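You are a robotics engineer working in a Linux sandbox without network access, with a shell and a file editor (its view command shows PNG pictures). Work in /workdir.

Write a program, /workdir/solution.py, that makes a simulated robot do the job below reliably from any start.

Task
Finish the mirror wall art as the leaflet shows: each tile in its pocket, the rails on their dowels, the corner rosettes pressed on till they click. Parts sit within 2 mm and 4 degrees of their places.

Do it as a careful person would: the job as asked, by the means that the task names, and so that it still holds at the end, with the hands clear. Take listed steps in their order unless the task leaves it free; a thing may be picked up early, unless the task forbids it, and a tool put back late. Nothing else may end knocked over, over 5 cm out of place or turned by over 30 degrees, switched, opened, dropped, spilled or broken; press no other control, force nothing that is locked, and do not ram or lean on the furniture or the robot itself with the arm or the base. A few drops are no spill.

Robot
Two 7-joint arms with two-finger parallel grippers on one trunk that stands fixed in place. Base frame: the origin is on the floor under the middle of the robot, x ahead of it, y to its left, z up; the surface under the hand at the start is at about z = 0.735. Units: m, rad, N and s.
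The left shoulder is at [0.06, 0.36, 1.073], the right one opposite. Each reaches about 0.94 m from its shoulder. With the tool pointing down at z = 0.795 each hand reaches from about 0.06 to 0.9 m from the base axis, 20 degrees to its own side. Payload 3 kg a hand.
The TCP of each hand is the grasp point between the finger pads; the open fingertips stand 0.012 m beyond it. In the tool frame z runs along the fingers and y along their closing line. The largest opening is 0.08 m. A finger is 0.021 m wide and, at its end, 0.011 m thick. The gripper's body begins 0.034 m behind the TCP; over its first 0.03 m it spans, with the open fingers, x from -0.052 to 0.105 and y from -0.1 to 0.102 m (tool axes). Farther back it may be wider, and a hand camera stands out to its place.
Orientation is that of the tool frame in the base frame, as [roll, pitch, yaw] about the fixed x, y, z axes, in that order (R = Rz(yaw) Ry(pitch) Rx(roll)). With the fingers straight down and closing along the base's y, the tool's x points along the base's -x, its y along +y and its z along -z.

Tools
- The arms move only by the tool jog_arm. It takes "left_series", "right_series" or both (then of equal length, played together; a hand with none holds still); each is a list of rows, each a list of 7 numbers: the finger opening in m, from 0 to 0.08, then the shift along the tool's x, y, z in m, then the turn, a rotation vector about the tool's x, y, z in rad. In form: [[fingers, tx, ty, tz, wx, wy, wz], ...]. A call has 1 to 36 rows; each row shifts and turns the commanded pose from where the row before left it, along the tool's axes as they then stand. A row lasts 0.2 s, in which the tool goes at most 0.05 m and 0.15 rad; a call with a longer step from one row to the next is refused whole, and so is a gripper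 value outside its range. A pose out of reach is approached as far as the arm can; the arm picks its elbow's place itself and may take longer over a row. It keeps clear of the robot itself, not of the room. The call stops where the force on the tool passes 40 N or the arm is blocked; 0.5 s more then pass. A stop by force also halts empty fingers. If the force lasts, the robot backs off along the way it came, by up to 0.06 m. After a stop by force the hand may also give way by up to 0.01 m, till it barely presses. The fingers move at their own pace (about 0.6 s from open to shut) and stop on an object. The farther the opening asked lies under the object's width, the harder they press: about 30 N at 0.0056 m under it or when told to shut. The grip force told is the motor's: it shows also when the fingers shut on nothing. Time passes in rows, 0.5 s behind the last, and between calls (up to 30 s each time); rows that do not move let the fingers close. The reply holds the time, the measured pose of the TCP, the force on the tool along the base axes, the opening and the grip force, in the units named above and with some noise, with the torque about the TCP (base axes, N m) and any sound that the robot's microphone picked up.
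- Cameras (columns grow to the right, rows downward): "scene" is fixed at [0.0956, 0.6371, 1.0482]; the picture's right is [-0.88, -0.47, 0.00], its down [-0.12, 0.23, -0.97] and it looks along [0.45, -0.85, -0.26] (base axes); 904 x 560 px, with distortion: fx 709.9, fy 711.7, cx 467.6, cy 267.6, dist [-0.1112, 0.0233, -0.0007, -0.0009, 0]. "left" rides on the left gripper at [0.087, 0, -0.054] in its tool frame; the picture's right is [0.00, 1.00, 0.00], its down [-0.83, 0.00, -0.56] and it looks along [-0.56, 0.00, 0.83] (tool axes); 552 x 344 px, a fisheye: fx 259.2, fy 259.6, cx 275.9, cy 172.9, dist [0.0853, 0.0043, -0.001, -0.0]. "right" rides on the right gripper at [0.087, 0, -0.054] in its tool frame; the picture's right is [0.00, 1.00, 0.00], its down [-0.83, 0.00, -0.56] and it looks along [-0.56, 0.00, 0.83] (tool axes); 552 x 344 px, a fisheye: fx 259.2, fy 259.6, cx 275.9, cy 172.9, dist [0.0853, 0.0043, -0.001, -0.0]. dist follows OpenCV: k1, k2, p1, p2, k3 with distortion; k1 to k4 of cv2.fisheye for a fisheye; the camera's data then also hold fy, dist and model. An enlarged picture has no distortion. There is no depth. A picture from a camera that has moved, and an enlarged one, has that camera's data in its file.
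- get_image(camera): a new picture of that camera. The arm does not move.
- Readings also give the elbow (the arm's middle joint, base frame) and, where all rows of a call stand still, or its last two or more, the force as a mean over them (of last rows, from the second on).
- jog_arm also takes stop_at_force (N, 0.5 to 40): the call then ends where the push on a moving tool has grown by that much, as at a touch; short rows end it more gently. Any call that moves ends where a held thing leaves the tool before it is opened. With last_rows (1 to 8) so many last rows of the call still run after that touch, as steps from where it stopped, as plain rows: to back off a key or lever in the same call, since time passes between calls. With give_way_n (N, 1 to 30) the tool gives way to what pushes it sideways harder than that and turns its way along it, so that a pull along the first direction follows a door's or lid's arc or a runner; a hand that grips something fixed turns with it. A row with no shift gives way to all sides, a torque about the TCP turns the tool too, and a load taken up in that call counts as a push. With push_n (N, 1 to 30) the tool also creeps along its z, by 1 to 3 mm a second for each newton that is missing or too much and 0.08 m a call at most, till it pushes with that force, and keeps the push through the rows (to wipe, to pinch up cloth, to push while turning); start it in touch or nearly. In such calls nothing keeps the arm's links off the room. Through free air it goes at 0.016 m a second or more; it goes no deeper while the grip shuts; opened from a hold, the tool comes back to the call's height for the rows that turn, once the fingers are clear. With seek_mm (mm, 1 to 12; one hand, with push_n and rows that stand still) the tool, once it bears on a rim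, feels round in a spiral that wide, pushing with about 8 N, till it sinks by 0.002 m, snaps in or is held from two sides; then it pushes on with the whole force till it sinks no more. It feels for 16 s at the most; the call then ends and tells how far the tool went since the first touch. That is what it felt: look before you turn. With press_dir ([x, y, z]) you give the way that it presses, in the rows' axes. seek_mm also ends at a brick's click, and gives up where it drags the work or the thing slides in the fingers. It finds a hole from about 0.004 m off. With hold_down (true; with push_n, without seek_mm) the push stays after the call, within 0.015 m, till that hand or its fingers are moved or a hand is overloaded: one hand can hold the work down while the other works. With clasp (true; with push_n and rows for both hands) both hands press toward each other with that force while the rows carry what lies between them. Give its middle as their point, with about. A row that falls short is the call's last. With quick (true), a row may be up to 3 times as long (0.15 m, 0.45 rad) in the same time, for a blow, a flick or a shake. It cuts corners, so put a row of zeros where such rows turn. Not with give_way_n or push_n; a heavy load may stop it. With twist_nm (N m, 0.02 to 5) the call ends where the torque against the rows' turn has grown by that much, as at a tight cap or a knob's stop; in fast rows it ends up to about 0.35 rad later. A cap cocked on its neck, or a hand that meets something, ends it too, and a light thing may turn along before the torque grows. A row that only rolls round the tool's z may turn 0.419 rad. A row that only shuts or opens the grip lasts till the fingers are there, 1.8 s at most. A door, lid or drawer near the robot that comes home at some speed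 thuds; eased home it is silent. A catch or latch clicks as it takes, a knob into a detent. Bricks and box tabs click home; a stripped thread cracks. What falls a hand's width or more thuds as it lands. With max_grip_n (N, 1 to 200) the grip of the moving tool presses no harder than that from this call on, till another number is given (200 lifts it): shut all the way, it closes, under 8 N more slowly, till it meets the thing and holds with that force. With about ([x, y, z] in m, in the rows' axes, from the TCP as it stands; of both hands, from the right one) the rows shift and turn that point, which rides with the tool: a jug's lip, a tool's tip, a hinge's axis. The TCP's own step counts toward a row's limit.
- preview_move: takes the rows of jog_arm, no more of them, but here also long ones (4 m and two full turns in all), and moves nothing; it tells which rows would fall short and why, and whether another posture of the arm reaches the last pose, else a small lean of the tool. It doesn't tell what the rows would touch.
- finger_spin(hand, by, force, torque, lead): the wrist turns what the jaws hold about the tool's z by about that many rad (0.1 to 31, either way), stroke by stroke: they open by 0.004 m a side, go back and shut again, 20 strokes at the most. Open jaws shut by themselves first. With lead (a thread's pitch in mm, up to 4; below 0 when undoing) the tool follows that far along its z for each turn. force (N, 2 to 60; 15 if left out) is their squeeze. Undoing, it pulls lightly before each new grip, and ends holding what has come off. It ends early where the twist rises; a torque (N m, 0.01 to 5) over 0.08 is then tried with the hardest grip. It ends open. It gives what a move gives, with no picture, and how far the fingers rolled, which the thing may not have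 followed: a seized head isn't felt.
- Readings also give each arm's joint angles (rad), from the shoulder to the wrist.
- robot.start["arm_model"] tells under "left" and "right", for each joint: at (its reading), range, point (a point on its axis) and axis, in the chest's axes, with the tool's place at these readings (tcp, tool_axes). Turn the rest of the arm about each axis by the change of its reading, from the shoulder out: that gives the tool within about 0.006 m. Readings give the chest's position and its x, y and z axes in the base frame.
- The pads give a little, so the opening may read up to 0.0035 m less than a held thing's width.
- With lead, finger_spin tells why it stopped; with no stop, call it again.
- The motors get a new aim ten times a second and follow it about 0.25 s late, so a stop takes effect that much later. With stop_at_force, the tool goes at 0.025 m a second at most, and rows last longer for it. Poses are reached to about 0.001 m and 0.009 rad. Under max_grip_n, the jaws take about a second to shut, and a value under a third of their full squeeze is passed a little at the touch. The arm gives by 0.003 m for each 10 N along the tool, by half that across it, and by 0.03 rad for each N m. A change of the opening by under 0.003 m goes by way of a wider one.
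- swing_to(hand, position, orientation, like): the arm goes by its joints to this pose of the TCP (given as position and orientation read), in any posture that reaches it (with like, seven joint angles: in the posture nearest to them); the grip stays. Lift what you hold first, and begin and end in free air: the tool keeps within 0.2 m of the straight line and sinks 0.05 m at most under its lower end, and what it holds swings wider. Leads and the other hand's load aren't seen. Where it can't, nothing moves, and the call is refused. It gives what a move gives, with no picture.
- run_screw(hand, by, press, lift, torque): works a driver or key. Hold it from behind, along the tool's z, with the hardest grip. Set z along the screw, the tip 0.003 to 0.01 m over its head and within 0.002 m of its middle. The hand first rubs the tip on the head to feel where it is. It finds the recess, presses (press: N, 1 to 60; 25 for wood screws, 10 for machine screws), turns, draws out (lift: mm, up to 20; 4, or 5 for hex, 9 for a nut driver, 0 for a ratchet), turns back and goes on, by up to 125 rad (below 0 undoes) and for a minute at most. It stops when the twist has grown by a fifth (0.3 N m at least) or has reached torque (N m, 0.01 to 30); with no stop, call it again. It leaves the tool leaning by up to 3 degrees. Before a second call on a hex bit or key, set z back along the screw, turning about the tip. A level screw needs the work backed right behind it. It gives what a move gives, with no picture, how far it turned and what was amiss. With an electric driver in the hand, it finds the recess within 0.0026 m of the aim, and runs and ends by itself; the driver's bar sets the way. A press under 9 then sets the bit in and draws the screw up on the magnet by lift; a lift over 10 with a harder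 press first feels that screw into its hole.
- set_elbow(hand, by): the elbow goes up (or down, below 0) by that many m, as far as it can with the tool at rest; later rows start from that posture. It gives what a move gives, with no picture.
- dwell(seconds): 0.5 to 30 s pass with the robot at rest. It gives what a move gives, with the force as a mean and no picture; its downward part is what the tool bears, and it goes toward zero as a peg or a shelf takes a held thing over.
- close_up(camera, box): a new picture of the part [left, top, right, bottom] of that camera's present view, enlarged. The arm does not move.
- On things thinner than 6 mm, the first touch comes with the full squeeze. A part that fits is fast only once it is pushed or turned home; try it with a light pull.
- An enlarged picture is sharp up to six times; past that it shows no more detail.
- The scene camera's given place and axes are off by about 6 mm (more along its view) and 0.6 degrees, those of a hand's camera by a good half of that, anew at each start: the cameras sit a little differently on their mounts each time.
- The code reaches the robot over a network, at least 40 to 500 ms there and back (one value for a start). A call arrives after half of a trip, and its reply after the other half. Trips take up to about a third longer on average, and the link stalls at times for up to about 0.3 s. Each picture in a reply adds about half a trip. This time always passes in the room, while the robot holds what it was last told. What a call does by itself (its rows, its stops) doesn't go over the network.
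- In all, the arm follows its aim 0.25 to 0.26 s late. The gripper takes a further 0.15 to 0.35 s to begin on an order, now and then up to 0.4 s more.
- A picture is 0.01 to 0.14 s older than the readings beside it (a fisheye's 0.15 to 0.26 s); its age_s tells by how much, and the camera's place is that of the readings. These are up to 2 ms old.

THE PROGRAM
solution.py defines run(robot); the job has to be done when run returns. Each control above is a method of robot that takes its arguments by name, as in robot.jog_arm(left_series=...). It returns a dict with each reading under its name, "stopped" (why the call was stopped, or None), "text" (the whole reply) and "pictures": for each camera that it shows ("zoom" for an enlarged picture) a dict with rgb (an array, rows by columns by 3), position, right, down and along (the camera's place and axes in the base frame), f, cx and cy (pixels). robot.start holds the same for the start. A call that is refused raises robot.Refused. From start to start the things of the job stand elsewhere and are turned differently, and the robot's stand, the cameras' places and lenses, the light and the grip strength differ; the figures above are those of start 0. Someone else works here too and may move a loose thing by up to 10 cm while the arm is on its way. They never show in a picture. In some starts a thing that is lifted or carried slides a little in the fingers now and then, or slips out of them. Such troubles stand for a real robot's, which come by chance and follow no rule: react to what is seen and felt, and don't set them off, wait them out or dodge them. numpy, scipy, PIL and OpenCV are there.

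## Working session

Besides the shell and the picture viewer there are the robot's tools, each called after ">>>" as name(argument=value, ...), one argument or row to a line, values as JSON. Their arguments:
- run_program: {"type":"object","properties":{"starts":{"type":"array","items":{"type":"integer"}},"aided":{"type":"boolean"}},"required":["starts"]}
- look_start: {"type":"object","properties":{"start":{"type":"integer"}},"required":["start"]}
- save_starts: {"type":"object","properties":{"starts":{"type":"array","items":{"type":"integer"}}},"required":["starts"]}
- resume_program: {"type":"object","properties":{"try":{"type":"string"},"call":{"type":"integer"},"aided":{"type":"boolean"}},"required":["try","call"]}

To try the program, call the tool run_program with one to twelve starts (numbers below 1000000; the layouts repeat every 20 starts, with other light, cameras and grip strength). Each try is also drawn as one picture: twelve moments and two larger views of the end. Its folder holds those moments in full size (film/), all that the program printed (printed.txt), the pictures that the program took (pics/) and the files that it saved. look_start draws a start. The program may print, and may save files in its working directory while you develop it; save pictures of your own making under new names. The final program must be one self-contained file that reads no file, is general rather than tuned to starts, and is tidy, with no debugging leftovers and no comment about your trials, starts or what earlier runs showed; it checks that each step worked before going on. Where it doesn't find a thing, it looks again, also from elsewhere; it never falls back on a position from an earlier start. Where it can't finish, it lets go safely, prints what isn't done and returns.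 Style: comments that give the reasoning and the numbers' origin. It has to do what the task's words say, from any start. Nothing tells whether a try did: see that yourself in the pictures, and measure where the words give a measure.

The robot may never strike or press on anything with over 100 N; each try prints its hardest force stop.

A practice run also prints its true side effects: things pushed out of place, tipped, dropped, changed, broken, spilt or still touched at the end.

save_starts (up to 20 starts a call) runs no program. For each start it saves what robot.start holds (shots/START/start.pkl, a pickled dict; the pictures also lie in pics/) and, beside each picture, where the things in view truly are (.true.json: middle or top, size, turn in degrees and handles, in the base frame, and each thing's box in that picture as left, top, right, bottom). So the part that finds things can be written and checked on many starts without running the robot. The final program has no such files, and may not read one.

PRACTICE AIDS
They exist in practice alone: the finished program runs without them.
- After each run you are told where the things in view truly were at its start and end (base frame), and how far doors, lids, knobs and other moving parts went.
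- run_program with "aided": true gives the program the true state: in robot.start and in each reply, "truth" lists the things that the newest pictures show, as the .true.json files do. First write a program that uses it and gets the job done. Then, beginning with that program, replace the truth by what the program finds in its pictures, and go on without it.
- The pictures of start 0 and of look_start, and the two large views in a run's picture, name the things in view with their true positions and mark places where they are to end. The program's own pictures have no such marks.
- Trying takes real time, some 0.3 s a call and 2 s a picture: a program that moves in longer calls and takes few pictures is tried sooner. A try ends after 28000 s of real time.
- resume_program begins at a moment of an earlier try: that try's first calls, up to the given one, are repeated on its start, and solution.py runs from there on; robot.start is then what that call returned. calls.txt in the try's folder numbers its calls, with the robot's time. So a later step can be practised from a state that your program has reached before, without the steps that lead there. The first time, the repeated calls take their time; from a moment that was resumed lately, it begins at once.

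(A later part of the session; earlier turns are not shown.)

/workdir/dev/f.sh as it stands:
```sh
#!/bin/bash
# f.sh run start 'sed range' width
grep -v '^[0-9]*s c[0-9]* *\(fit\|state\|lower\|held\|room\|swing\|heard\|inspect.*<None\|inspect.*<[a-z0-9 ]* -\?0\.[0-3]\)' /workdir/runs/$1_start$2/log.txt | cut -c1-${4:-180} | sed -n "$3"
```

```bash
cd /workdir; for s in 124 127; do echo == $s; dev/f.sh 050 $s '/X dropped <rosette/,$p' 190 | grep -v "park\|heard" | head -70; done
```

```text
== 124
1956s c896 X dropped <rosette 0.83 [0.518, -0.191]> 5 15 [355.5, -243.2, 735.0, -86.7] [[[0.584, -0.098, 0.754], -128.0, 0]]
1956s c896 TROUBLE injected drop
1960s c898 survey
1990s c913 clear_panel rosette
1997s c916  inspect v185 <rosette 0.81 [0.616, -0.418]> True [616.2, -417.9, 735.3, 0.0] [[0.29, 'rosette on its side']]
2002s c919  inspect v186 <rosette 0.85 [0.583, -0.098]> True [583.3, -98.4, 735.1, -0.0] [[0.3, 'rosette on its side']]
2006s c922  inspect v187 <rosette 0.85 [0.53, -0.3]> True [530.2, -300.4, 735.3, -0.0] [[0.34, 'rosette on its side']]
2010s c925  inspect v188 <rosette upside down 0.74 [0.512, -0.217]> True [512.1, -216.8, 735.5, 0.0] [[0.31, 'rosette']]
2010s c926 take right <rosette 0.85 [0.53, -0.3]> [0.0, 0.0, 36.0, 180.0] 0.048
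2021s c931   grasped right 0.034 [0.5, -0.3, 0.4] [-0.3, 0.4, 0.7]
2021s c931 insert right seat16 [459.2, -373.3, 744.0, 3.4]
2038s c939   push True [-0.6, 0.1, 0.5, 0.1, -0.1, -0.1]
2045s c944   check ['seat16'] True
2045s c945 take right <rosette 0.85 [0.583, -0.098]> [0.0, 0.0, 36.0, 180.0] 0.048
2059s c952   grasped right 0.034 [1.1, 0.5, 0.2] [-0.8, 0.9, -1.0]
2059s c952 insert right seat17 [442.7, -101.6, 744.0, 3.6]
2074s c959   push True [-1.2, 0.5, 0.2, -0.1, 0.3, -0.0]
2081s c964   check ['seat17'] True
2081s c965 take right <rosette 0.81 [0.616, -0.418]> [0.0, 0.0, 38.2, -135.0] 0.048
2097s c974   grasped right 0.035 [0.0, 0.8, 0.9] [0.1, -0.2, 1.0]
2105s c975 X dropped <rosette 0.81 [0.616, -0.419]> 6 33 [355.9, -243.1, 735.0, -86.5] [[[0.443, -0.101, 0.763], -125.0, 0]]
2105s c975 TROUBLE injected drop
2105s c975 survey
2136s c990 clear_panel rosette
2145s c993  inspect v203 <rosette upside down 0.72 [0.512, -0.217]> True [512.2, -216.9, 735.5, 0.0] [[0.32, 'rosette']]
2148s c996  inspect v204 <rosette 0.41 [0.561, -0.335]> False [559.1, -343.0, 735.0, -0.0] []
2232s c1042   aloft v218 [[0.44, 'rosette on its side', [334.1, -291.0, 764.7, -0.3, 1.1, 31.4]]]
2243s c1047   aloft v219 []
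2243s c1047   aloft v218 [[0.4, 'rosette on its side', [313.7, -211.7, 765.0, -0.0, 0.5, 26.9]]]
2250s c1050   aloft v220 []
2250s c1050   aloft v218 [[0.41, 'rosette on its side', [369.5, -307.4, 765.2, -0.0, 0.1, 13.2]]]
2256s c1053   aloft v221 []
2256s c1054 take right <rosette upside down 0.72 [0.512, -0.217]> [0.0, 0.0, 19.0, 180.0] 0.048
2272s c1063   grasped right 0.035 [-0.6, -0.1, -1.2] [-0.3, 0.3, -0.3]
2272s c1063 set_down right [512.2, -216.9, 735.0, 45.0]
2286s c1070  inspect v223 <rosette upside down 0.72 [0.514, -0.216]> True [513.5, -216.3, 735.6, -0.0] [[0.37, 'rosette']]
2286s c1071 take right <rosette upside down 0.72 [0.514, -0.216]> [0.0, 0.0, 19.0, 180.0] 0.048
2304s c1082   grasped right 0.035 [-0.3, -0.4, -0.4] [-1.3, -0.3, -0.3]
2304s c1082 set_down right [513.5, -216.3, 735.0, 45.0]
2317s c1089  inspect v225 <rosette upside down 0.73 [0.514, -0.217]> True [514.4, -216.7, 735.5, 0.0] [[0.37, 'rosette']]
2317s c1090 take right <rosette upside down 0.73 [0.514, -0.217]> [0.0, 0.0, 19.0, 180.0] 0.048
2329s c1096   grasped right 0.035 [-0.2, -0.6, -0.1] [0.8, -0.3, 0.3]
2329s c1096 set_down right [514.4, -216.7, 735.0, 45.0]
2342s c1103  inspect v227 <rosette upside down 0.72 [0.514, -0.217]> True [513.9, -216.7, 735.5, -0.0] [[0.36, 'rosette']]
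2342s c1104 take right <rosette upside down 0.72 [0.514, -0.217]> [0.0, 0.0, 19.0, 180.0] 0.048
2359s c1114   grasped right 0.034 [1.2, 1.0, -0.7] [0.3, -0.1, 0.2]
2359s c1114 set_down right [513.9, -216.7, 735.0, 45.0]
2373s c1121  inspect v229 <rosette upside down 0.73 [0.514, -0.216]> True [514.1, -215.9, 735.4, 0.0] [[0.36, 'rosette']]
2373s c1122 take right <rosette upside down 0.73 [0.514, -0.216]> [0.0, 0.0, 19.0, 180.0] 0.048
2390s c1132   grasped right 0.034 [-0.8, 0.1, -1.1] [-0.2, 0.5, -0.6]
2390s c1132 set_down right [514.1, -215.9, 735.0, 45.0]
2404s c1139  inspect v231 <rosette upside down 0.73 [0.514, -0.216]> True [513.7, -215.9, 735.5, 0.0] [[0.32, 'rosette']]
2404s c1140 take right <rosette upside down 0.73 [0.514, -0.216]> [0.0, 0.0, 19.0, 180.0] 0.048
2420s c1149   grasped right 0.034 [-0.8, -0.2, -0.4] [-0.6, 0.0, -0.3]
2420s c1149 set_down right [513.7, -215.9, 735.0, 45.0]
2433s c1156  inspect v233 <rosette upside down 0.74 [0.513, -0.216]> True [512.9, -216.2, 735.4, 0.0] [[0.32, 'rosette']]
2433s c1157 take right <rosette upside down 0.74 [0.513, -0.216]> [0.0, 0.0, 19.0, 180.0] 0.048
2447s c1164   grasped right 0.035 [-0.2, -0.3, -0.2] [-0.2, -0.3, -0.4]
2447s c1164 set_down right [512.9, -216.2, 735.0, 45.0]
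2461s c1171  inspect v235 <rosette upside down 0.73 [0.513, -0.216]> True [513.1, -215.8, 735.5, 0.0] [[0.32, 'rosette']]
2461s c1172 take right <rosette upside down 0.73 [0.513, -0.216]> [0.0, 0.0, 19.0, 180.0] 0.048
2474s c1179   grasped right 0.035 [0.8, -0.2, -0.1] [-0.4, 0.2, -0.3]
2474s c1179 set_down right [513.1, -215.8, 735.0, 45.0]
2488s c1186  inspect v237 <rosette upside down 0.72 [0.513, -0.216]> True [513.1, -215.7, 735.5, 0.0] [[0.32, 'rosette']]
2488s c1187 take right <rosette upside down 0.72 [0.513, -0.216]> [0.0, 0.0, 19.0, 180.0] 0.048
2500s c1193   grasped right 0.035 [0.1, 0.3, -0.2] [-0.2, 0.6, -0.6]
2500s c1193 set_down right [513.1, -215.7, 735.0, 45.0]
2514s c1200  inspect v239 <rosette upside down 0.73 [0.513, -0.216]> True [512.6, -215.8, 735.5, 0.0] [[0.3, 'rosette']]
2514s c1201 take right <rosette upside down 0.73 [0.513, -0.216]> [0.0, 0.0, 19.0, 180.0] 0.048
2529s c1210   grasped right 0.035 [1.1, 0.0, -0.3] [0.4, -0.2, -0.3]
== 127
1080s c523 X dropped <rosette 0.80 [0.625, -0.344]> 6 14 [427.1, -226.1, 735.0, -83.3] [[[0.62, -0.109, 0.754], -26.0, 0]]
1080s c523 TROUBLE injected drop
1085s c525 survey
1113s c540 clear_panel rosette
1120s c543  inspect v129 <rosette 0.81 [0.591, -0.446]> True [590.5, -446.1, 735.1, -0.0] [[0.28, 'rosette on its side']]
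1126s c546  inspect v130 <rosette 0.85 [0.699, 0.04]> True [698.8, 39.6, 735.1, -0.0] [[0.33, 'rosette on its side']]
1130s c549  inspect v131 <rosette 0.82 [0.62, -0.109]> True [620.4, -109.4, 735.2, 0.0] [[0.32, 'rosette on its side']]
1135s c552  inspect v132 <rosette upside down 0.73 [0.638, -0.345]> True [638.1, -344.5, 735.4, -0.0] [[0.29, 'rosette']]
1135s c553 take right <rosette 0.85 [0.699, 0.04]> [0.0, 0.0, 36.0, 180.0] 0.048
1148s c559   grasped right 0.034 [-0.9, -0.4, 0.8] [0.6, 0.3, -0.2]
1148s c559 insert right seat17 [506.0, -80.2, 744.0, 6.6]
1161s c563   push True [-1.2, 0.1, 0.3, -0.1, 0.2, -0.1]
1168s c568   check ['seat17'] True
1168s c569 take right <rosette 0.82 [0.62, -0.109]> [0.0, 0.0, 36.0, 180.0] 0.048
1180s c575   grasped right 0.034 [0.3, -0.4, -0.1] [-0.8, -0.4, -0.7]
1180s c575 insert right seat14 [317.0, -102.7, 744.0, 6.5]
1195s c580   push True [-0.9, 0.2, 0.4, 0.0, 0.2, -0.2]
1202s c585   check ['seat14'] True
1202s c586 take right <rosette 0.81 [0.591, -0.446]> [0.0, 0.0, 36.0, 180.0] 0.048
1217s c594   grasped right 0.034 [0.3, -0.6, 0.2] [-0.7, -0.5, 0.5]
1221s c595 X dropped <rosette 0.81 [0.59, -0.446]> 5 15 [428.2, -225.9, 735.0, -83.6] [[[0.317, -0.102, 0.763], -20.0, 0]]
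1221s c595 TROUBLE injected drop
1225s c597 survey
1254s c612 clear_panel rosette
1261s c615  inspect v147 <rosette upside down 0.74 [0.638, -0.345]> True [638.1, -344.5, 735.4, -0.0] [[0.34, 'rosette']]
1265s c618  inspect v148 <rosette on its side 0.71 [0.595, -0.438]> True [593.6, -437.2, 735.1, -38.5] [[0.23, 'rosette']]
1265s c619 take right <rosette upside down 0.74 [0.638, -0.345]> [0.0, 0.0, 19.0, 157.5] 0.048
1278s c626   grasped right 0.035 [-0.2, 0.6, -0.2] [-0.4, 0.1, -0.8]
1278s c626 set_down right [540.0, -420.0, 735.0, 180.0]
1301s c634  inspect v150 <rosette upside down 0.72 [0.539, -0.419]> True [539.4, -419.4, 735.4, -0.0] [[0.32, 'rosette']]
1301s c635 take right <rosette upside down 0.72 [0.539, -0.419]> [0.0, 0.0, 19.0, -45.0] 0.048
1316s c640   grasped right 0.034 [0.4, 0.4, 0.3] [-0.4, 0.5, -0.5]
1316s c640 set_down right [539.4, -419.4, 735.0, 180.0]
1336s c648  inspect v152 <rosette upside down 0.74 [0.541, -0.421]> True [540.9, -420.6, 735.4, -0.0] [[0.33, 'rosette']]
1336s c649 take right <rosette upside down 0.74 [0.541, -0.421]> [0.0, 0.0, 19.0, -45.0] 0.048
1351s c655   grasped right 0.035 [-0.1, -0.2, 0.0] [-0.7, 0.4, -0.8]
1351s c655 set_down right [540.9, -420.6, 735.0, 180.0]
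1370s c663  inspect v154 <rosette upside down 0.73 [0.542, -0.42]> True [541.6, -419.5, 735.5, -0.0] [[0.33, 'rosette']]
1370s c664 take right <rosette upside down 0.73 [0.542, -0.42]> [0.0, 0.0, 19.0, -45.0] 0.048
1387s c671   grasped right 0.034 [0.8, -0.4, 0.2] [1.0, 1.1, -0.9]
1387s c671 set_down right [541.6, -419.5, 735.0, 180.0]
1406s c679  inspect v156 <rosette upside down 0.72 [0.542, -0.421]> True [542.3, -420.9, 735.5, -0.0] [[0.34, 'rosette']]
1406s c680 take right <rosette upside down 0.72 [0.542, -0.421]> [0.0, 0.0, 19.0, -45.0] 0.048
1420s c685   grasped right 0.034 [-0.5, 0.9, 0.2] [0.4, 0.6, 0.7]
1420s c685 set_down right [542.3, -420.9, 735.0, 180.0]
1440s c693  inspect v158 <rosette upside down 0.74 [0.543, -0.421]> True [542.8, -421.4, 735.5, -0.0] [[0.35, 'rosette']]
1440s c694 take right <rosette upside down 0.74 [0.543, -0.421]> [0.0, 0.0, 19.0, -45.0] 0.048
1456s c701   grasped right 0.034 [0.0, 0.4, -0.1] [-0.5, 0.1, -0.5]
1456s c701 set_down right [542.8, -421.4, 735.0, 180.0]
1476s c709  inspect v160 <rosette upside down 0.73 [0.544, -0.422]> True [544.3, -422.3, 735.4, -0.0] [[0.28, 'rosette']]
1476s c710 take right <rosette upside down 0.73 [0.544, -0.422]> [0.0, 0.0, 19.0, -45.0] 0.048
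1492s c717   grasped right 0.034 [-1.0, -0.2, 0.4] [0.5, 0.0, -0.4]
1492s c717 set_down right [540.0, -420.0, 735.0, 180.0]
1511s c725  inspect v162 <rosette upside down 0.71 [0.541, -0.421]> True [540.7, -420.7, 735.5, -0.0] [[0.35, 'rosette']]
1511s c726 take right <rosette upside down 0.71 [0.541, -0.421]> [0.0, 0.0, 19.0, -45.0] 0.048
1528s c734   grasped right 0.035 [0.3, -0.4, -0.2] [0.8, -0.6, -0.5]
1528s c734 set_down right [540.7, -420.7, 735.0, 180.0]
1548s c742  inspect v164 <rosette upside down 0.73 [0.541, -0.422]> True [541.1, -421.9, 735.4, -0.0] [[0.35, 'rosette']]
1548s c743 take right <rosette upside down 0.73 [0.541, -0.422]> [0.0, 0.0, 19.0, -45.0] 0.048
1567s c752   grasped right 0.034 [0.6, -0.8, 0.4] [-0.9, -0.4, -0.4]
1567s c752 set_down right [541.1, -421.9, 735.0, 180.0]
1587s c760  inspect v166 <rosette upside down 0.74 [0.543, -0.423]> True [542.6, -422.5, 735.4, -0.0] [[0.36, 'rosette']]
1596s c763 take right <rosette upside down 0.74 [0.543, -0.423]> [0.0, 0.0, 19.0, -45.0] 0.048
1608s c769   grasped right 0.034 [0.4, 0.3, 0.3] [0.1, -1.0, 0.0]
1608s c769 set_down right [542.6, -422.5, 735.0, 180.0]
1627s c777  inspect v168 <rosette upside down 0.73 [0.544, -0.423]> True [543.9, -423.1, 735.4, -0.0] [[0.35, 'rosette']]
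1627s c778 take right <rosette upside down 0.73 [0.544, -0.423]> [0.0, 0.0, 19.0, -45.0] 0.048
1642s c784   grasped right 0.034 [-0.5, -0.1, -0.4] [0.9, 0.0, -0.1]
1642s c784 set_down right [540.0, -420.0, 735.0, 180.0]
1662s c792  inspect v170 <rosette upside down 0.73 [0.541, -0.421]> True [541.1, -420.9, 735.5, -0.0] [[0.35, 'rosette']]
```

```bash
cd /workdir; echo == 121; sed -n '/X dropped/,$p' runs/050_start121/log.txt | grep -v "park\|heard\|state\|None" | cut -c1-200 | head -75; echo == 131; tac runs/050_start131/log.txt | sed '/X dropped/q' | tac | grep -v "park\|heard\|state\|None" | cut -c1-200 | head -50
```

```text
== 121
703s c381 X dropped <long rail 1.01 [0.524, -0.459]> 8 26 [416.1, -267.2, 735.0, -92.7] [[[0.544, -0.466, 0.744], -162.0, 90], [[0.401, -0.522, 0.746], 178.0, 0], [[0.388, -0.579, 0.746], 8.0, 0], [[0
703s c381 TROUBLE injected drop
707s c383 survey
734s c398     fit v85 panel 0.773 [-0.1, -0.3, 0.0, 0.0, 0.0, 0.4]
734s c398     fit v85 panel 0.713 [0.1, 0.3, 0.0, -0.0, 0.0, 0.4]
734s c398     fit v85 panel 0.773 [-0.1, -0.6, 0.0, 0.0, 0.0, 0.0]
734s c398  room 0.261 -0.687 4 [415.5, -267.1, 735.0, -92.6] <rosette 0.75 [0.595, -0.172]> <long rail 0.45 [0.432, -0.497]> <rosette 0.74 [0.604, -0.25]> <short rail 0.59 [0.389, -0.578]> <rosette 0.
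734s c398 clear_panel long rail
742s c401  inspect v86 <long rail 0.94 [0.404, -0.522]> True [404.1, -522.3, 735.2, 178.2] [[0.84, 'short rail']]
747s c404  inspect v87 <short rail 0.74 [0.388, -0.579]> True [388.2, -578.8, 735.2, -171.8] [[0.59, 'long rail']]
751s c407  inspect v88 <short rail 0.69 [0.466, -0.654]> True [466.3, -653.8, 735.1, -161.4] [[0.57, 'long rail']]
758s c410   aloft v89 []
775s c412    swing [0.3, -0.3, -0.0, 2.5, -0.0, 0.9, -0.8] -> [0.8, -0.3, -0.5, 2.5, -0.2, 0.9, -0.3] off 0.035
775s c413 take right <long rail 0.94 [0.404, -0.522]> [0.0, 0.0, 25.6, -0.0] 0.03
780s c415     fit v90 long rail 0.862 [-0.0, -0.0, 0.0, -0.0, 0.0, 0.0]
786s c419   grasped right 0.017 [-0.6, 0.0, 0.3] [0.2, -0.2, 0.1]
786s c419   held [0.4, 0.0, 25.5] lean 0.004 0.017 24.0
786s c419 insert right seat10 [511.4, -271.6, 744.0, -92.6]
792s c421     fit v91 long rail 0.708 [-0.0, 0.3, 0.0, -0.0, -0.0, 0.1]
792s c421     fit v91 panel 0.459 [0.3, 0.8, -0.0, -0.0, 0.0, 0.0]
792s c421     fit v91 panel 0.556 [0.5, -4.5, -0.0, 0.0, 0.0, -0.4]
795s c423     lower 12.6 4 -> True 0.0 [0.6, 0.0, -0.3]
797s c424     lower 12.6 7 -> True 0.0 [0.3, 0.0, -1.4]
797s c424   push False [-0.2, 0.3, 12.1, -0.0, 0.0, 0.0]
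798s c426     fit v92 long rail 0.401 [0.0, 0.6, 0.0, -0.0, -0.0, -0.3]
798s c426     fit v92 long rail 0.667 [-0.0, 0.1, 1.7, -0.0, -2.7, -0.0]
798s c426     fit v92 panel 0.664 [-0.3, -0.7, 0.0, 0.0, 0.0, 0.2]
798s c426     fit v92 panel 0.683 [-0.4, -0.7, 0.0, -0.0, 0.0, 0.3]
801s c428     lower 12.3 4 -> True 2.1 [-0.2, 0.4, 2.0]
802s c429     lower 10.2 7 -> True 0.0 [-0.1, -0.4, 0.5]
802s c429   push False [0.2, 0.0, 9.7, 0.0, -0.2, -0.3]
804s c431     fit v93 long rail 0.501 [0.0, 0.4, 0.0, -0.0, -0.0, 0.0]
804s c431     fit v93 long rail 0.66 [-0.0, 0.0, 1.9, -0.0, -2.0, 0.0]
804s c431     fit v93 panel 0.645 [-0.2, 0.2, 0.0, -0.0, 0.0, 0.1]
804s c431     fit v93 panel 0.65 [-0.0, 0.3, 0.0, -0.0, 0.0, 0.2]
808s c434     lower 11.6 4 -> True 1.3 [0.3, 0.7, 0.8]
809s c435     lower 10.3 7 -> True 0.1 [0.3, -0.4, 1.6]
809s c435   push False [0.8, -0.3, 9.7, -0.1, 0.3, 0.1]
811s c437     fit v94 long rail 0.473 [0.0, 0.3, 0.0, -0.0, -0.0, 0.1]
811s c437     fit v94 long rail 0.637 [-0.0, 0.2, 1.2, -0.0, -2.7, -0.2]
811s c437     fit v94 panel 0.605 [0.3, -0.2, 0.0, -0.0, 0.0, 0.1]
811s c437     fit v94 panel 0.666 [-2.2, -0.7, 0.0, 0.0, 0.0, 0.2]
814s c439     lower 12.2 4 -> True 2.2 [0.4, 1.6, 1.5]
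815s c440     lower 10.0 7 -> True 0.1 [-0.4, -0.2, 0.0]
815s c440   push False [1.9, 0.3, 9.4, -0.1, -0.5, -0.0]
817s c442     fit v95 long rail 0.489 [-0.0, 0.3, 0.0, -0.0, -0.0, 0.1]
817s c442     fit v95 long rail 0.6 [-0.0, 0.1, 1.2, -0.0, -2.6, -0.2]
817s c442     fit v95 panel 0.611 [0.0, -0.1, 0.0, -0.0, 0.0, 0.1]
817s c442     fit v95 panel 0.672 [-2.4, -0.6, 0.0, 0.0, 0.0, 0.2]
820s c444     lower 12.3 4 -> True 2.2 [0.2, -0.3, -0.5]
821s c445     lower 10.1 7 -> True 0.0 [0.7, 0.1, 1.0]
821s c445   push False [-2.1, -0.5, 9.6, -0.3, -0.1, -0.2]
823s c447     fit v96 long rail 0.295 [0.0, 0.3, 0.0, -0.0, -0.0, -0.1]
823s c447     fit v96 long rail 0.594 [-0.0, 0.1, 1.0, -0.0, -3.5, -0.2]
823s c447     fit v96 panel 0.555 [-0.0, -0.1, 0.0, -0.0, 0.0, 0.2]
823s c447     fit v96 panel 0.574 [0.1, -0.1, 0.0, -0.0, 0.0, 0.4]
825s c449     lower 12.8 4 -> True 3.3 [-0.3, -0.1, 1.2]
827s c450     lower 9.5 7 -> True 0.0 [-0.5, 0.2, 1.4]
827s c450   push False [-0.0, 1.5, 9.0, 0.3, -0.3, 0.1]
829s c452     fit v97 long rail 0.315 [0.0, 0.2, 0.0, -0.0, -0.0, -0.1]
829s c452     fit v97 long rail 0.586 [-0.0, 0.1, 1.0, -0.0, -2.9, -0.1]
829s c452     fit v97 panel 0.527 [0.1, -0.5, 0.0, -0.0, 0.0, 0.1]
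829s c452     fit v97 panel 0.538 [0.2, -0.6, 0.0, -0.0, 0.0, 0.3]
833s c456     lower 11.5 4 -> True 1.9 [0.0, -0.7, 1.1]
834s c457     lower 9.6 7 -> True 0.0 [-0.7, -0.9, 1.7]
834s c457   push False [-0.8, -1.4, 9.1, 0.3, 0.3, 0.0]
836s c459     fit v98 long rail 0.228 [0.0, 0.0, 0.0, -0.0, -0.0, -0.1]
836s c459     fit v98 long rail 0.558 [-0.0, 0.0, 0.9, -0.0, -4.6, -0.0]
836s c459     fit v98 panel 0.42 [0.3, 0.1, 0.0, -0.0, 0.0, 0.1]
836s c459     fit v98 panel 0.453 [0.7, -0.0, 0.0, -0.0, -0.0, 0.5]
836s c459 TROUBLE the panel has moved
836s c459 set_down right [404.1, -522.2, 735.2, 178.2]
844s c461     lower 26.0 4 -> True 6.4 [-0.4, -0.3, 0.1]
851s c465 survey
878s c480     fit v105 panel 0.776 [0.1, -0.2, 0.0, 0.0, 0.0, 0.3]
== 131
1717s c855 X dropped <rosette 0.83 [0.424, 0.007]> 7 26 [361.4, -190.3, 735.0, -87.8] [[[0.26, -0.058, 0.763], 2.0, 0]]
1717s c855 TROUBLE injected drop
1721s c857 survey
1747s c872     fit v177 panel 0.739 [1.2, 3.5, 0.0, 0.0, 0.0, -0.7]
1747s c872     fit v177 panel 0.637 [-1.1, -3.5, 0.0, -0.0, 0.0, -0.8]
1747s c872     fit v177 panel 0.74 [0.0, 0.9, 0.0, 0.0, -0.0, 0.1]
1747s c872  room 0.212 -0.588 4 [362.3, -190.3, 735.0, -87.7] <rosette 0.46 [0.61, -0.153]> 4
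1747s c872 clear_panel rosette
1752s c875  inspect v178 <rosette on its side 0.79 [0.608, -0.148]> True [607.7, -149.1, 735.2, 85.2] [[0.33, 'rosette']]
1758s c878  inspect v179 <rosette 0.24 [0.422, 0.36]> False [411.9, 349.4, 735.0, 0.0] []
1764s c884  inspect v181 <rosette 0.32 [0.312, 0.363]> False [312.5, 355.3, 735.0, 0.0] []
1773s c890  inspect v183 <rosette 0.19 [0.457, 0.432]> False [461.9, 433.3, 735.0, 0.0] []
1781s c896   aloft v185 [[0.59, 'rosette on its side', [290.4, -126.1, 761.8, -23.6, -5.2, -178.0]], [0.39, 'rosette', [426.4, -185.6, 756.6, -0.6, 0.8, -87.7]]]
1787s c898    swing [0.1, -0.3, 0.1, 2.5, 0.0, 0.9, -1.5] -> [-0.9, -0.6, 1.1, 2.5, 0.6, 1.0, -1.1] off 0.066
1791s c901   aloft v186 []
1791s c901   aloft v185 [[0.39, 'rosette', [426.4, -185.6, 756.6, -0.6, 0.8, -87.7]]]
1798s c903    swing [-0.9, -0.6, 1.1, 2.5, 0.6, 1.0, -1.1] -> [0.2, -0.3, 0.0, 2.5, 0.0, 0.9, -0.6] off 0.025
1801s c906   aloft v187 []
1801s c906   aloft v185 [[0.45, 'rosette', [388.7, -310.3, 764.1, -11.8, -13.0, -87.0]]]
1809s c908    swing [0.2, -0.3, 0.0, 2.5, 0.0, 0.9, -0.6] -> [-0.9, -0.6, 1.1, 2.5, 0.6, 1.1, -1.1] off 0.069
1812s c911   aloft v188 []
1820s c913    swing [-0.9, -0.6, 1.1, 2.5, 0.7, 1.1, -1.1] -> [0.2, -0.3, 0.0, 2.5, 0.0, 0.9, 0.5] off 0.011
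1820s c914 drag right <rosette on its side 0.79 [0.608, -0.148]> [634.4, -152.2, 779.9, 175.2] 0.008 [-0.075, 0.006, 0.0]
1829s c917     lower 15.0 3 -> False 15.6 [-0.3, -0.8, 0.4]
1840s c923  inspect v189 <rosette on its side 0.75 [0.548, -0.158]> True [549.4, -159.4, 735.4, 123.5] [[0.29, 'rosette']]
1840s c924 take right <rosette on its side 0.75 [0.548, -0.158]> [0.0, 0.0, 19.0, -0.0] 0.048
1846s c926     fit v190 rosette on its side 0.855 [0.3, -0.2, 0.0, -0.0, 0.0, 0.4]
1852s c930   grasped right 0.035 [-1.4, -0.6, -0.8] [0.3, -0.1, -0.5]
1852s c930   held [-0.5, 0.0, 18.4] lean 0.046 0.035 41.8
1852s c930 set_down right [540.0, -140.0, 735.0, -101.5]
1862s c932     lower 26.0 4 -> True 19.6 [0.1, -0.1, -0.4]
1869s c937  inspect v191 <rosette on its side 0.78 [0.54, -0.142]> True [541.1, -139.4, 735.5, -101.0] [[0.31, 'rosette']]
1878s c939    swing [0.0, -0.3, 0.2, 2.5, 0.1, 0.9, -0.1] -> [-0.8, -0.5, 1.0, 2.5, 0.5, 1.0, -1.8] off 0.058
1878s c940 take right <rosette on its side 0.78 [0.54, -0.142]> [5.0, 0.0, 22.7, -0.0] 0.048
1882s c942     fit v192 rosette on its side 0.834 [0.7, -0.3, -0.0, 0.0, 0.0, -0.4]
1885s c944 TROUBLE something is in the way of the fingers at the rosette on its side
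1889s c946 survey
1917s c961     fit v199 panel 0.737 [1.2, 0.7, 0.0, 0.0, -0.0, -0.7]
1917s c961     fit v199 panel 0.632 [-1.0, -0.7, 0.0, -0.0, 0.0, -0.7]
1917s c961     fit v199 panel 0.735 [0.1, 0.2, 0.0, 0.0, -0.0, 0.0]
1917s c961  room 0.212 -0.588 4 [362.5, -190.4, 735.0, -87.7] <rosette 0.49 [0.545, -0.131]> 3
1917s c961 clear_panel rosette
1925s c963    swing [-0.8, -0.5, 1.0, 2.5, 0.5, 1.0, 0.1] -> [0.2, -0.3, 0.0, 2.5, 0.0, 0.9, -0.0] off 0.013
1928s c966  inspect v200 <rosette on its side 0.78 [0.54, -0.141]> True [541.1, -139.2, 735.4, -101.0] [[0.29, 'rosette']]
1933s c969  inspect v201 <rosette 0.21 [0.426, 0.36]> False [426.0, 353.5, 735.0, -0.0] []
1940s c975  inspect v203 <rosette 0.37 [0.312, 0.361]> False [316.0, 354.9, 735.0, -0.0] []
1950s c981   aloft v205 [[0.47, 'rosette upside down', [369.0, -206.6, 765.2, 0.5, -0.3, -87.7]], [0.45, 'rosette on its side', [279.4, -163.6, 765.6, -27.8, 1.7, -177.7]]]
1956s c984   aloft v206 []
1956s c984   aloft v205 [[0.45, 'rosette on its side', [279.4, -163.6, 765.6, -27.8, 1.7, -177.7]], [0.42, 'rosette', [393.7, -152.7, 765.2, 0.2, 0.2, -87.7]]]
1963s c987   aloft v207 []
```

```bash
cd /workdir; echo == 125; sed -n '/X dropped <rosette/,$p' runs/050_start125/log.txt | grep -v "park\|heard\|state\|None\|fit \|lower\|inspect.* -\?0\.[0-2][0-9] \[" | cut -c1-200 | head -50
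```

```text
== 125
1021s c512 X dropped <rosette 0.84 [0.704, -0.172]> 8 16 [525.1, -229.4, 735.0, -89.8] [[[0.649, -0.118, 0.754], 41.0, 0]]
1021s c512 TROUBLE injected drop
1025s c514 survey
1054s c529  room 0.36 -0.638 4 [525.2, -230.0, 735.0, -89.8] <rosette 0.80 [0.648, -0.118]> <rosette 0.72 [0.688, -0.408]> <rosette 0.75 [0.675, -0.24]> <rosette 0.74 [0.634, -0.014]> 10
1054s c529 clear_panel rosette
1061s c532  inspect v123 <rosette 0.84 [0.648, -0.119]> True [648.4, -118.5, 735.2, -0.0] [[0.34, 'rosette on its side']]
1064s c535  inspect v124 <rosette 0.81 [0.675, -0.241]> True [675.1, -240.7, 735.1, -0.0] [[0.27, 'rosette on its side']]
1069s c538  inspect v125 <rosette 0.83 [0.634, -0.014]> True [634.4, -14.4, 735.1, -0.0] [[0.33, 'rosette on its side']]
1074s c541  inspect v126 <rosette 0.79 [0.689, -0.408]> True [688.7, -408.5, 735.2, -0.0] [[0.23, 'rosette on its side']]
1074s c542 take right <rosette 0.84 [0.648, -0.119]> [0.0, 0.0, 36.0, 180.0] 0.048
1086s c548   grasped right 0.034 [0.2, -0.4, -0.6] [0.1, 0.3, -0.3]
1086s c548   held [-0.1, 0.0, 36.2] lean 0.01 0.034 40.0
1086s c548 insert right seat17 [620.7, -93.6, 744.0, 0.2]
1101s c555   push True [-1.0, -0.1, -0.1, 0.1, 0.3, -0.1]
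1108s c560   check ['seat17'] True
1108s c561 take right <rosette 0.83 [0.634, -0.014]> [0.0, 0.0, 36.0, -90.0] 0.048
1120s c566   grasped right 0.034 [-0.1, 0.2, 0.3] [0.0, -0.2, -0.6]
1120s c566   held [0.6, 0.0, 36.6] lean 0.003 0.034 39.8
1120s c566 insert right seat14 [429.2, -94.5, 744.0, 0.3]
1136s c572   push True [0.3, -0.5, 0.3, 0.2, -0.1, -0.1]
1142s c577   check ['seat14'] True
1142s c578 take right <rosette 0.81 [0.675, -0.241]> [0.0, 0.0, 36.0, 180.0] 0.048
1155s c584   grasped right 0.034 [0.1, 0.3, 0.7] [0.4, 0.0, 0.2]
1155s c584   held [-0.1, 0.0, 35.6] lean 0.006 0.034 39.7
1159s c585 X dropped <rosette 0.81 [0.675, -0.241]> 8 16 [525.3, -230.0, 735.0, -89.7] [[[0.621, -0.093, 0.763], 41.0, 0]]
1159s c585 TROUBLE injected drop
1164s c587 survey
1191s c602  room 0.36 -0.638 4 [525.4, -230.1, 735.0, -89.8] <rosette 0.52 [0.664, -0.348]> <rosette 0.71 [0.688, -0.408]> 8
1191s c602 clear_panel rosette
1199s c605  inspect v141 <rosette 0.81 [0.689, -0.409]> True [688.8, -408.5, 735.2, 0.0] [[0.28, 'rosette on its side']]
1202s c608  inspect v142 <rosette 0.52 [0.664, -0.348]> False [651.5, -351.3, 735.0, -0.0] []
1258s c650   aloft v156 []
1258s c651 take right <rosette 0.81 [0.689, -0.409]> [0.0, 0.0, 36.0, -112.5] 0.048
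1270s c656   grasped right 0.034 [0.4, -0.7, -0.8] [0.2, -0.6, 0.2]
1270s c656   held [-0.4, 0.0, 36.4] lean 0.007 0.034 39.2
1270s c656 insert right seat15 [429.9, -366.4, 744.0, 0.2]
1286s c663   push True [-0.5, 0.3, 0.3, -0.0, 0.3, -0.1]
1292s c668   check ['seat15'] True
1292s c668 TROUBLE no part for step 6 is found
1292s c668 survey
1321s c683  room 0.36 -0.638 4 [525.9, -230.3, 735.0, -89.7] <rosette 0.41 [0.664, -0.346]> 6
1321s c683 clear_panel rosette
1328s c686  inspect v167 <rosette 0.41 [0.664, -0.346]> False [651.0, -346.9, 735.0, 0.0] []
1376s c722   aloft v179 [[0.5, 'rosette on its side', [482.7, -124.2, 761.3, 14.9, -10.2, 91.5]]]
1380s c725   aloft v180 []
1380s c725   aloft v179 [[0.41, 'rosette on its side', [420.1, -228.9, 765.4, 0.1, 1.9, -4.4]]]
1386s c728   aloft v181 []
1386s c728   aloft v179 [[0.41, 'rosette on its side', [419.7, -194.9, 765.7, 0.0, 2.5, 0.8]]]
1391s c731   aloft v182 []
1391s c731 TROUBLE no part for step 6 is found
```

```bash
cd /workdir; ls; wc -l src/*; ls dev | head -100; ls runs | tail -15
```

```text
dev
pics
runs
shots
solution.py
src
src_ctx10a
src_ctx5
src_ctx6
src_ctx7
src_ctx8a
src_ctx9a
start0
     8 src/a_doc.py
   152 src/a_geom.py
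   126 src/b_kit.py
   244 src/c_vision.py
   292 src/d_survey.py
   289 src/e_arm.py
   273 src/f_plan.py
   560 src/g_job.py
  1944 total
_e.py
_lib.py
a14.txt
a18.txt
a4.txt
a8.txt
an13.py
an14.py
an14b.py
an14c.py
an14d.py
an14e.py
an15.py
an15b.py
an15c.py
an20.py
an21.py
an22.py
an23.py
an24.py
an25.py
an26.py
an27.py
an28.py
an29.py
an30.py
an31.py
an32.py
an33.py
an34.py
an35.py
an36.py
an37.py
an38.py
an39.py
an40.py
an41.py
an50.py
an51.py
an52.py
an53.py
an54.py
an55.py
an56.py
an57.py
an58.py
an59.py
an60.py
an61.py
ba.py
ba2.py
base.py
bev.py
cal.pkl
cal.py
ed.py
f.sh
fake.py
geo.py
geo2.py
geo3.py
geo4.py
ins.py
insp.pkl
kin.py
kin2.py
kin2.txt
kin3.py
kin_all.txt
lg.sh
lib.py
m0.png
m12.png
m6.png
mk.sh
mkd.sh
mont.py
o.png
o2.png
obs.pkl
p1.py
p2.py
p3.py
p4.py
p5.py
p6.py
p7.py
p8.py
panel_ortho.png
plan.py
pockets.pkl
res.py
resurvey.py
st.py
st2.py
stuck.py
stuck14.pkl
stuck18.pkl
stuck4.pkl
stuck8.pkl
049_start116
049_start117
049_start119
050_start120
050_start121
050_start122
050_start123
050_start124
050_start125
050_start126
050_start127
050_start128
050_start129
050_start130
050_start131
```

```bash
cd /workdir; cat src/a_doc.py src/a_geom.py src/b_kit.py
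```

```text
"""Finishes the mirror wall art: ten tiles, four rails and four rosettes, in the leaflet's order.

The hand cameras survey the table and calibrate themselves on the panel. Everything is found by
fitting its known shape to the edges in the pictures. Each part is then looked at from close by,
taken, looked at again in the hand, led into its seat by touch and checked there with a picture.
A part that no arm can take straight to its seat is first carried or dragged into the open, and
one that has fallen over is stood up. After any trouble the table is surveyed anew.
"""
import functools
import itertools

import cv2
import numpy as np
from scipy import ndimage
from scipy.optimize import least_squares
from scipy.spatial import ConvexHull
from scipy.spatial.transform import Rotation

MM = 0.001
TABLE = 0.735                      # height of the table top, from the robot's description
UP = np.array([0.0, 0.0, 1.0])


# ---------------------------------------------------------------- geometry

def frame(position=(0, 0, 0), axes=np.eye(3)):
    """A pose as a 4 x 4 matrix."""
    pose = np.eye(4)
    pose[:3, :3], pose[:3, 3] = axes, position
    return pose


def turn(vector):
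    return Rotation.from_rotvec(vector).as_matrix()


def turn_of(axes):
    return Rotation.from_matrix(axes[:3, :3]).as_rotvec()


def nudge(six):
    """The pose that shifts by the first three numbers and turns by the last three."""
    return frame(six[:3], turn(six[3:6]))


def inverse(pose):
    return frame(-pose[:3, :3].T @ pose[:3, 3], pose[:3, :3].T)


def carry(pose, points):
    return np.asarray(points) @ pose[:3, :3].T + pose[:3, 3]


def flat(x, y, yaw=0.0, z=TABLE):
    """The pose of a thing that stands upright."""
    return frame((x, y, z), turn(UP * yaw))


def laid(corners, rotation):
    """The pose that turns a body by a rotation vector and lays it on the ground, round the origin."""
    corners = corners @ turn(rotation).T
    return frame(-corners.min(0) - np.ptp(corners, axis=0) * (0.5, 0.5, 0), turn(rotation))


def yaw_of(pose):
    return np.arctan2(pose[1, 0], pose[0, 0])


def shifted(pose, by):
    return frame(pose[:3, 3] + by, pose[:3, :3])


def wrap(angle):
    return (angle + np.pi) % (2 * np.pi) - np.pi


def heading(angle):
    return np.array([np.cos(angle), np.sin(angle), 0.0])


def apart(a, b):
    """Distance between two points, seen from above."""
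    return float(np.hypot(a[0] - b[0], a[1] - b[1]))


def ring(outline, z):
    return np.c_[outline, np.full(len(outline), z)]


def rectangle(half_x, half_y):
    return np.array([[-half_x, -half_y], [half_x, -half_y], [half_x, half_y], [-half_x, half_y]])


def circle(radius, count=24):
    angles = np.arange(count) * 2 * np.pi / count
    return radius * np.c_[np.cos(angles), np.sin(angles)]


def inset(outline, by):
    """A counter-clockwise convex outline with each side moved inward."""
    ahead = np.roll(outline, -1, 0) - outline
    after = ahead[:, ::-1] * [-1, 1] / np.linalg.norm(ahead, axis=1)[:, None]
    before = np.roll(after, 1, 0)
    return outline + by * (before + after) / (1 + (before * after).sum(1))[:, None]


def sides(points):
    return list(zip(points, np.roll(points, -1, 0)))


def chop(lines, length):
    """Cuts lines into short pieces; the picture is asked about each piece on its own."""
    pieces = []
    for a, b in lines:
        points = np.linspace(a, b, max(1, round(np.linalg.norm(b - a) / length)) + 1)
        pieces += zip(points[:-1], points[1:])
    return np.array(pieces)


class Solid:
    """A convex body, kept as its corners and its planes (outward normal, offset)."""

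    def __init__(self, corners, planes=None):
        self.corners = np.asarray(corners, float)
        self.planes = np.unique(ConvexHull(self.corners).equations.round(7), axis=0) if planes is None else planes
        self.box = self.corners.min(0), self.corners.max(0)

    def at(self, pose):
        return Solid(carry(pose, self.corners), self.planes @ inverse(pose))

    def heights(self, points):
        return points @ self.planes[:, :3].T + self.planes[:, 3]

    def bends_at(self, point):
        """Whether a point of the surface lies on an edge."""
        return np.ptp(self.planes[np.abs(self.heights(point)) < 1e-6, :3], axis=0).max() > 0.01

    def gap(self, other):
        """A distance that the two bodies keep at the least; below 0 they may overlap."""
        return max(self.heights(other.corners).min(0).max(), other.heights(self.corners).min(0).max())

    def hides(self, eye, points, skin=0.15 * MM):
        """Which of the points the body covers. The skin keeps its own front edges in sight."""
        start, end = self.heights(points) + skin, self.heights(eye)[..., None, :] + skin
        share = start / np.where(start == end, 1e-12, start - end)
        enters = np.where(start > 0, np.where(end < 0, share, np.inf), 0).max(-1)
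        leaves = np.where(end > 0, np.where(start < 0, share, -np.inf), 1).min(-1)
        return enters < leaves


def block(xs, ys, zs):
    return Solid(np.array(list(itertools.product(xs, ys, zs))))


def column(points, bottom, top):
    """The upright solid that stands on the outline of these points."""
    outline = points[ConvexHull(points[:, :2]).vertices, :2]
    return Solid(np.vstack([ring(outline, bottom), ring(outline, top)]))


# ---------------------------------------------------------------- the kit
# All measures of the kit, in mm, are taken from calibrated close-ups of its parts. The panel's
# frame has its origin under the panel's middle, x along its length and z up, as the leaflet draws it.

BASE, FACE = (148.5, 108.5, 9), (125, 85, 21.4)    # half length, half width, height of the rim
LEDGE, POCKET_FLOOR = 9, 16                        # the heights at which rails and rosettes, and tiles, sit
PLAY = 0.6                                         # on each side of a tile
ROW_TURN = np.radians(12)
# Leaflet step, colour, the row's offset and width, then the pocket's middle along the row,
# its length at half width, and the slant of its two ends in degrees.
TILES = [
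    (2, "silver", 0, 30, -76.45, 40.6, 25, -25),
    (2, "gold", 0, 30, -26.06, 51.7, -25, 11),
    (2, "silver", 0, 30, 24.05, 39.6, 11, -31),
    (2, "black", 0, 30, 72.4, 48.65, -31, 18),
    (3, "gold", 42, 20, -73.05, 37.7, -27, 31),
    (3, "black", 42, 20, -34.05, 31.7, 31, -21.5),
    (3, "silver", 42, 20, 10.0, 47.65, -22, 35),
    (4, "black", -43, 24, -15.0, 45.8, -30, 18.5),
    (4, "silver", -43, 24, 28.6, 32.6, 18.5, 40),
    (4, "gold", -43, 24, 71.55, 44.8, 40, -22),
]
# Every part has a 1.5 mm bevel that leads it in, round its foot or its holes; from above it is never seen.
TILE_RINGS = [(0, 1.5), (0, 12.4), (1.6, 14)]      # inset and height
RAIL_RINGS = [(9, 1.6), (9, 19.2), (5.4, 22)]      # half width and height
LONG_RAIL, SHORT_RAIL, RAIL_SEAM = 243, 163, 9.5   # the lengths, and the height of a line round the sides
STUD = (136, 96)                                   # the rails' dowels stand on the lines between the studs
STUD_HEAD = (3, 20)                                # radius and height of its bright outline
ROSETTE_RINGS = [[(13.5, 1.7), (13.5, 23.2)],      # radius and height: stem, cap and gem
                 [(18, 23.2), (18, 31.2), (16.5, 32.7)],
                 [(13.2, 34.1), (7.8, 38.2)]]
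# How far above its seat a part can come to rest: on the pocket's rim, on the dowels, on the stud or the rails' ends.
RESTS = {"tile": [5.4 * MM], "rail": [9 * MM], "rosette": [13 * MM, 22 * MM]}


class Model:
    """A thing's shape: the edges that a picture can show, and the solids that it fills."""

    def __init__(self, edges, solids, faint=3.0):
        self.edges, self.solids = edges, solids
        self.faint = faint                         # the slope of colour, per pixel, that counts as half an edge


class Shape(Model):
    """One sort of part, with its origin under its middle and x along its length.

    It is made of layers, each the hull of some rings of points. Seams are lines on it that are no bends.
    """

    def __init__(self, kind, name, colour, layers, period, seams=()):
        layers = [[points * MM for points in rings] for rings in layers]
        solids = [Solid(np.vstack(rings)) for rings in layers]
        lines = [line for rings in layers for points in rings for line in sides(points)]
        if kind != "rosette":
            lines += [line for lower, upper in zip(layers[0], layers[0][1:]) for line in zip(lower, upper)]
            lines = [line for line in lines if solids[0].bends_at(np.mean(line, 0))]
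        super().__init__(chop(lines + [line * MM for line in seams], (3.5 if kind == "tile" else 5) * MM), solids)
        self.kind, self.name, self.colour = kind, name, colour
        self.period = period                       # the turn after which it looks the same, 0 if round
        self.corners = np.vstack([solid.corners for solid in solids])
        self.width, self.height = np.ptp(self.corners[:, 1]), self.corners[:, 2].max()
        self.radius = np.hypot(*self.corners[:, :2].T).max()
        self.hull = column(self.corners, 0, self.height)
        # A part that has fallen over counts as a shape of its own. fall is the upright part's pose in it,
        # and righting its own pose after the next turn toward standing.
        self.upright, self.fallen, self.fall, self.righting = self, [], np.eye(4), np.eye(4)

    def may_lie(self, how, rotation, share, period, layers, seams):
        """Adds the shape that the part has when it is turned over by a rotation vector. One turn undoes a share of that."""
        fall = laid(np.vstack(sum(layers, [])), rotation)
        layers = [[carry(fall, points) for points in rings] for rings in layers]
        shape = Shape(self.kind, f"{self.name} {how}", self.colour, layers, period, carry(fall, seams))
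        shape.upright, shape.fall = self, frame(fall[:3, 3] * MM, fall[:3, :3])
        shape.righting = laid(shape.corners, -share * np.array(rotation))
        self.fallen.append(shape)


class Seat:
    """A place on the panel, the shape that belongs there and the leaflet's step that puts it there."""

    def __init__(self, step, shape, pose):
        self.step, self.shape, self.pose = step, shape, pose


def build_kit():
    """The panel's model and its seats in the leaflet's order."""
    seats, lines = [], []
    for step, colour, offset, width, middle, length, left, right in TILES:
        half, slants = width / 2 + PLAY, np.tan(np.radians([left, right]))
        pocket = np.array([[-length / 2 - half * slants[0], -half], [length / 2 - half * slants[1], -half],
                           [length / 2 + half * slants[1], half], [-length / 2 + half * slants[0], half]])
        rings = [ring(inset(pocket, PLAY + by), z) for by, z in TILE_RINGS]
        tile = Shape("tile", f"{colour} tile {np.ptp(rings[0][:, 0]):.0f} x {width}", colour, [rings], 2 * np.pi)
        pose = flat(0, 0, ROW_TURN, 0) @ flat(middle * MM, offset * MM, 0, POCKET_FLOOR * MM)
        seats.append(Seat(step, tile, pose))
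        lines += sides(carry(pose, ring(pocket, FACE[2] - POCKET_FLOOR) * MM))
    for name, length, (x, y), yaw in (("long rail", LONG_RAIL, (0, STUD[1]), 0),
                                      ("short rail", SHORT_RAIL, (STUD[0], 0), np.pi / 2)):
        rail = Shape("rail", name, "gold", [[ring(rectangle(length / 2, half), z) for half, z in RAIL_RINGS]], np.pi)
        rings = [ring(rectangle(length / 2, half), z) for half, z in [(9, 0)] + RAIL_RINGS[1:]]
        for how, quarters in (("on its side", 1), ("on its other side", -1), ("upside down", 2)):
            rail.may_lie(how, (quarters * np.pi / 2, 0, 0), 1 / abs(quarters), 2 * np.pi, [rings],
                         sides(ring(rectangle(length / 2, 9), RAIL_SEAM)))
        seats += [Seat(5, rail, flat(side * x * MM, side * y * MM, yaw, LEDGE * MM)) for side in (1, -1)]
    layers = [[ring(circle(radius), z) for radius, z in rings] for rings in ROSETTE_RINGS]
    rosette = Shape("rosette", "rosette", "gold", layers, 0)
    # Lying, it rests on the rims of stem and cap, and shows their flanks as lines. Off its gem, it is tipped till it falls.
    rosette.may_lie("on its side", (0, 1.35, 0), 1, 2 * np.pi, layers,
                    [(rings[0][point], rings[1][point]) for rings in layers[:2] for point in (6, 18)])
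    rosette.may_lie("upside down", (0, np.pi, 0), 0.41, 0, layers, np.zeros((0, 2, 3)))
    seats += [Seat(6, rosette, flat(x * MM, y * MM, 0, LEDGE * MM)) for x, y in rectangle(*STUD)]
    slabs = [[ring(rectangle(x, y), z) * MM for z in (0, top)] for x, y, top in (BASE, FACE)]
    lines += sides(slabs[1][1]) + sides(slabs[0][1]) + sides(slabs[0][0])
    lines += [line for stud in rectangle(*STUD) for line in sides(ring(circle(STUD_HEAD[0], 12) + stud, STUD_HEAD[1]) * MM)]
    return Model(chop(lines, 7 * MM), [Solid(np.vstack(rings)) for rings in slabs], faint=7.0), seats


PANEL, SEATS = build_kit()


def panel_with(seats):
    """The model of the panel with the parts in these seats. Tiles have play, so their edges are left out."""
    edges = [carry(seat.pose, seat.shape.edges[::2]) for seat in seats if seat.shape.kind != "tile"]
    return Model(np.vstack([PANEL.edges] + edges),
                 PANEL.solids + [solid.at(seat.pose) for seat in seats for solid in seat.shape.solids], PANEL.faint)
```

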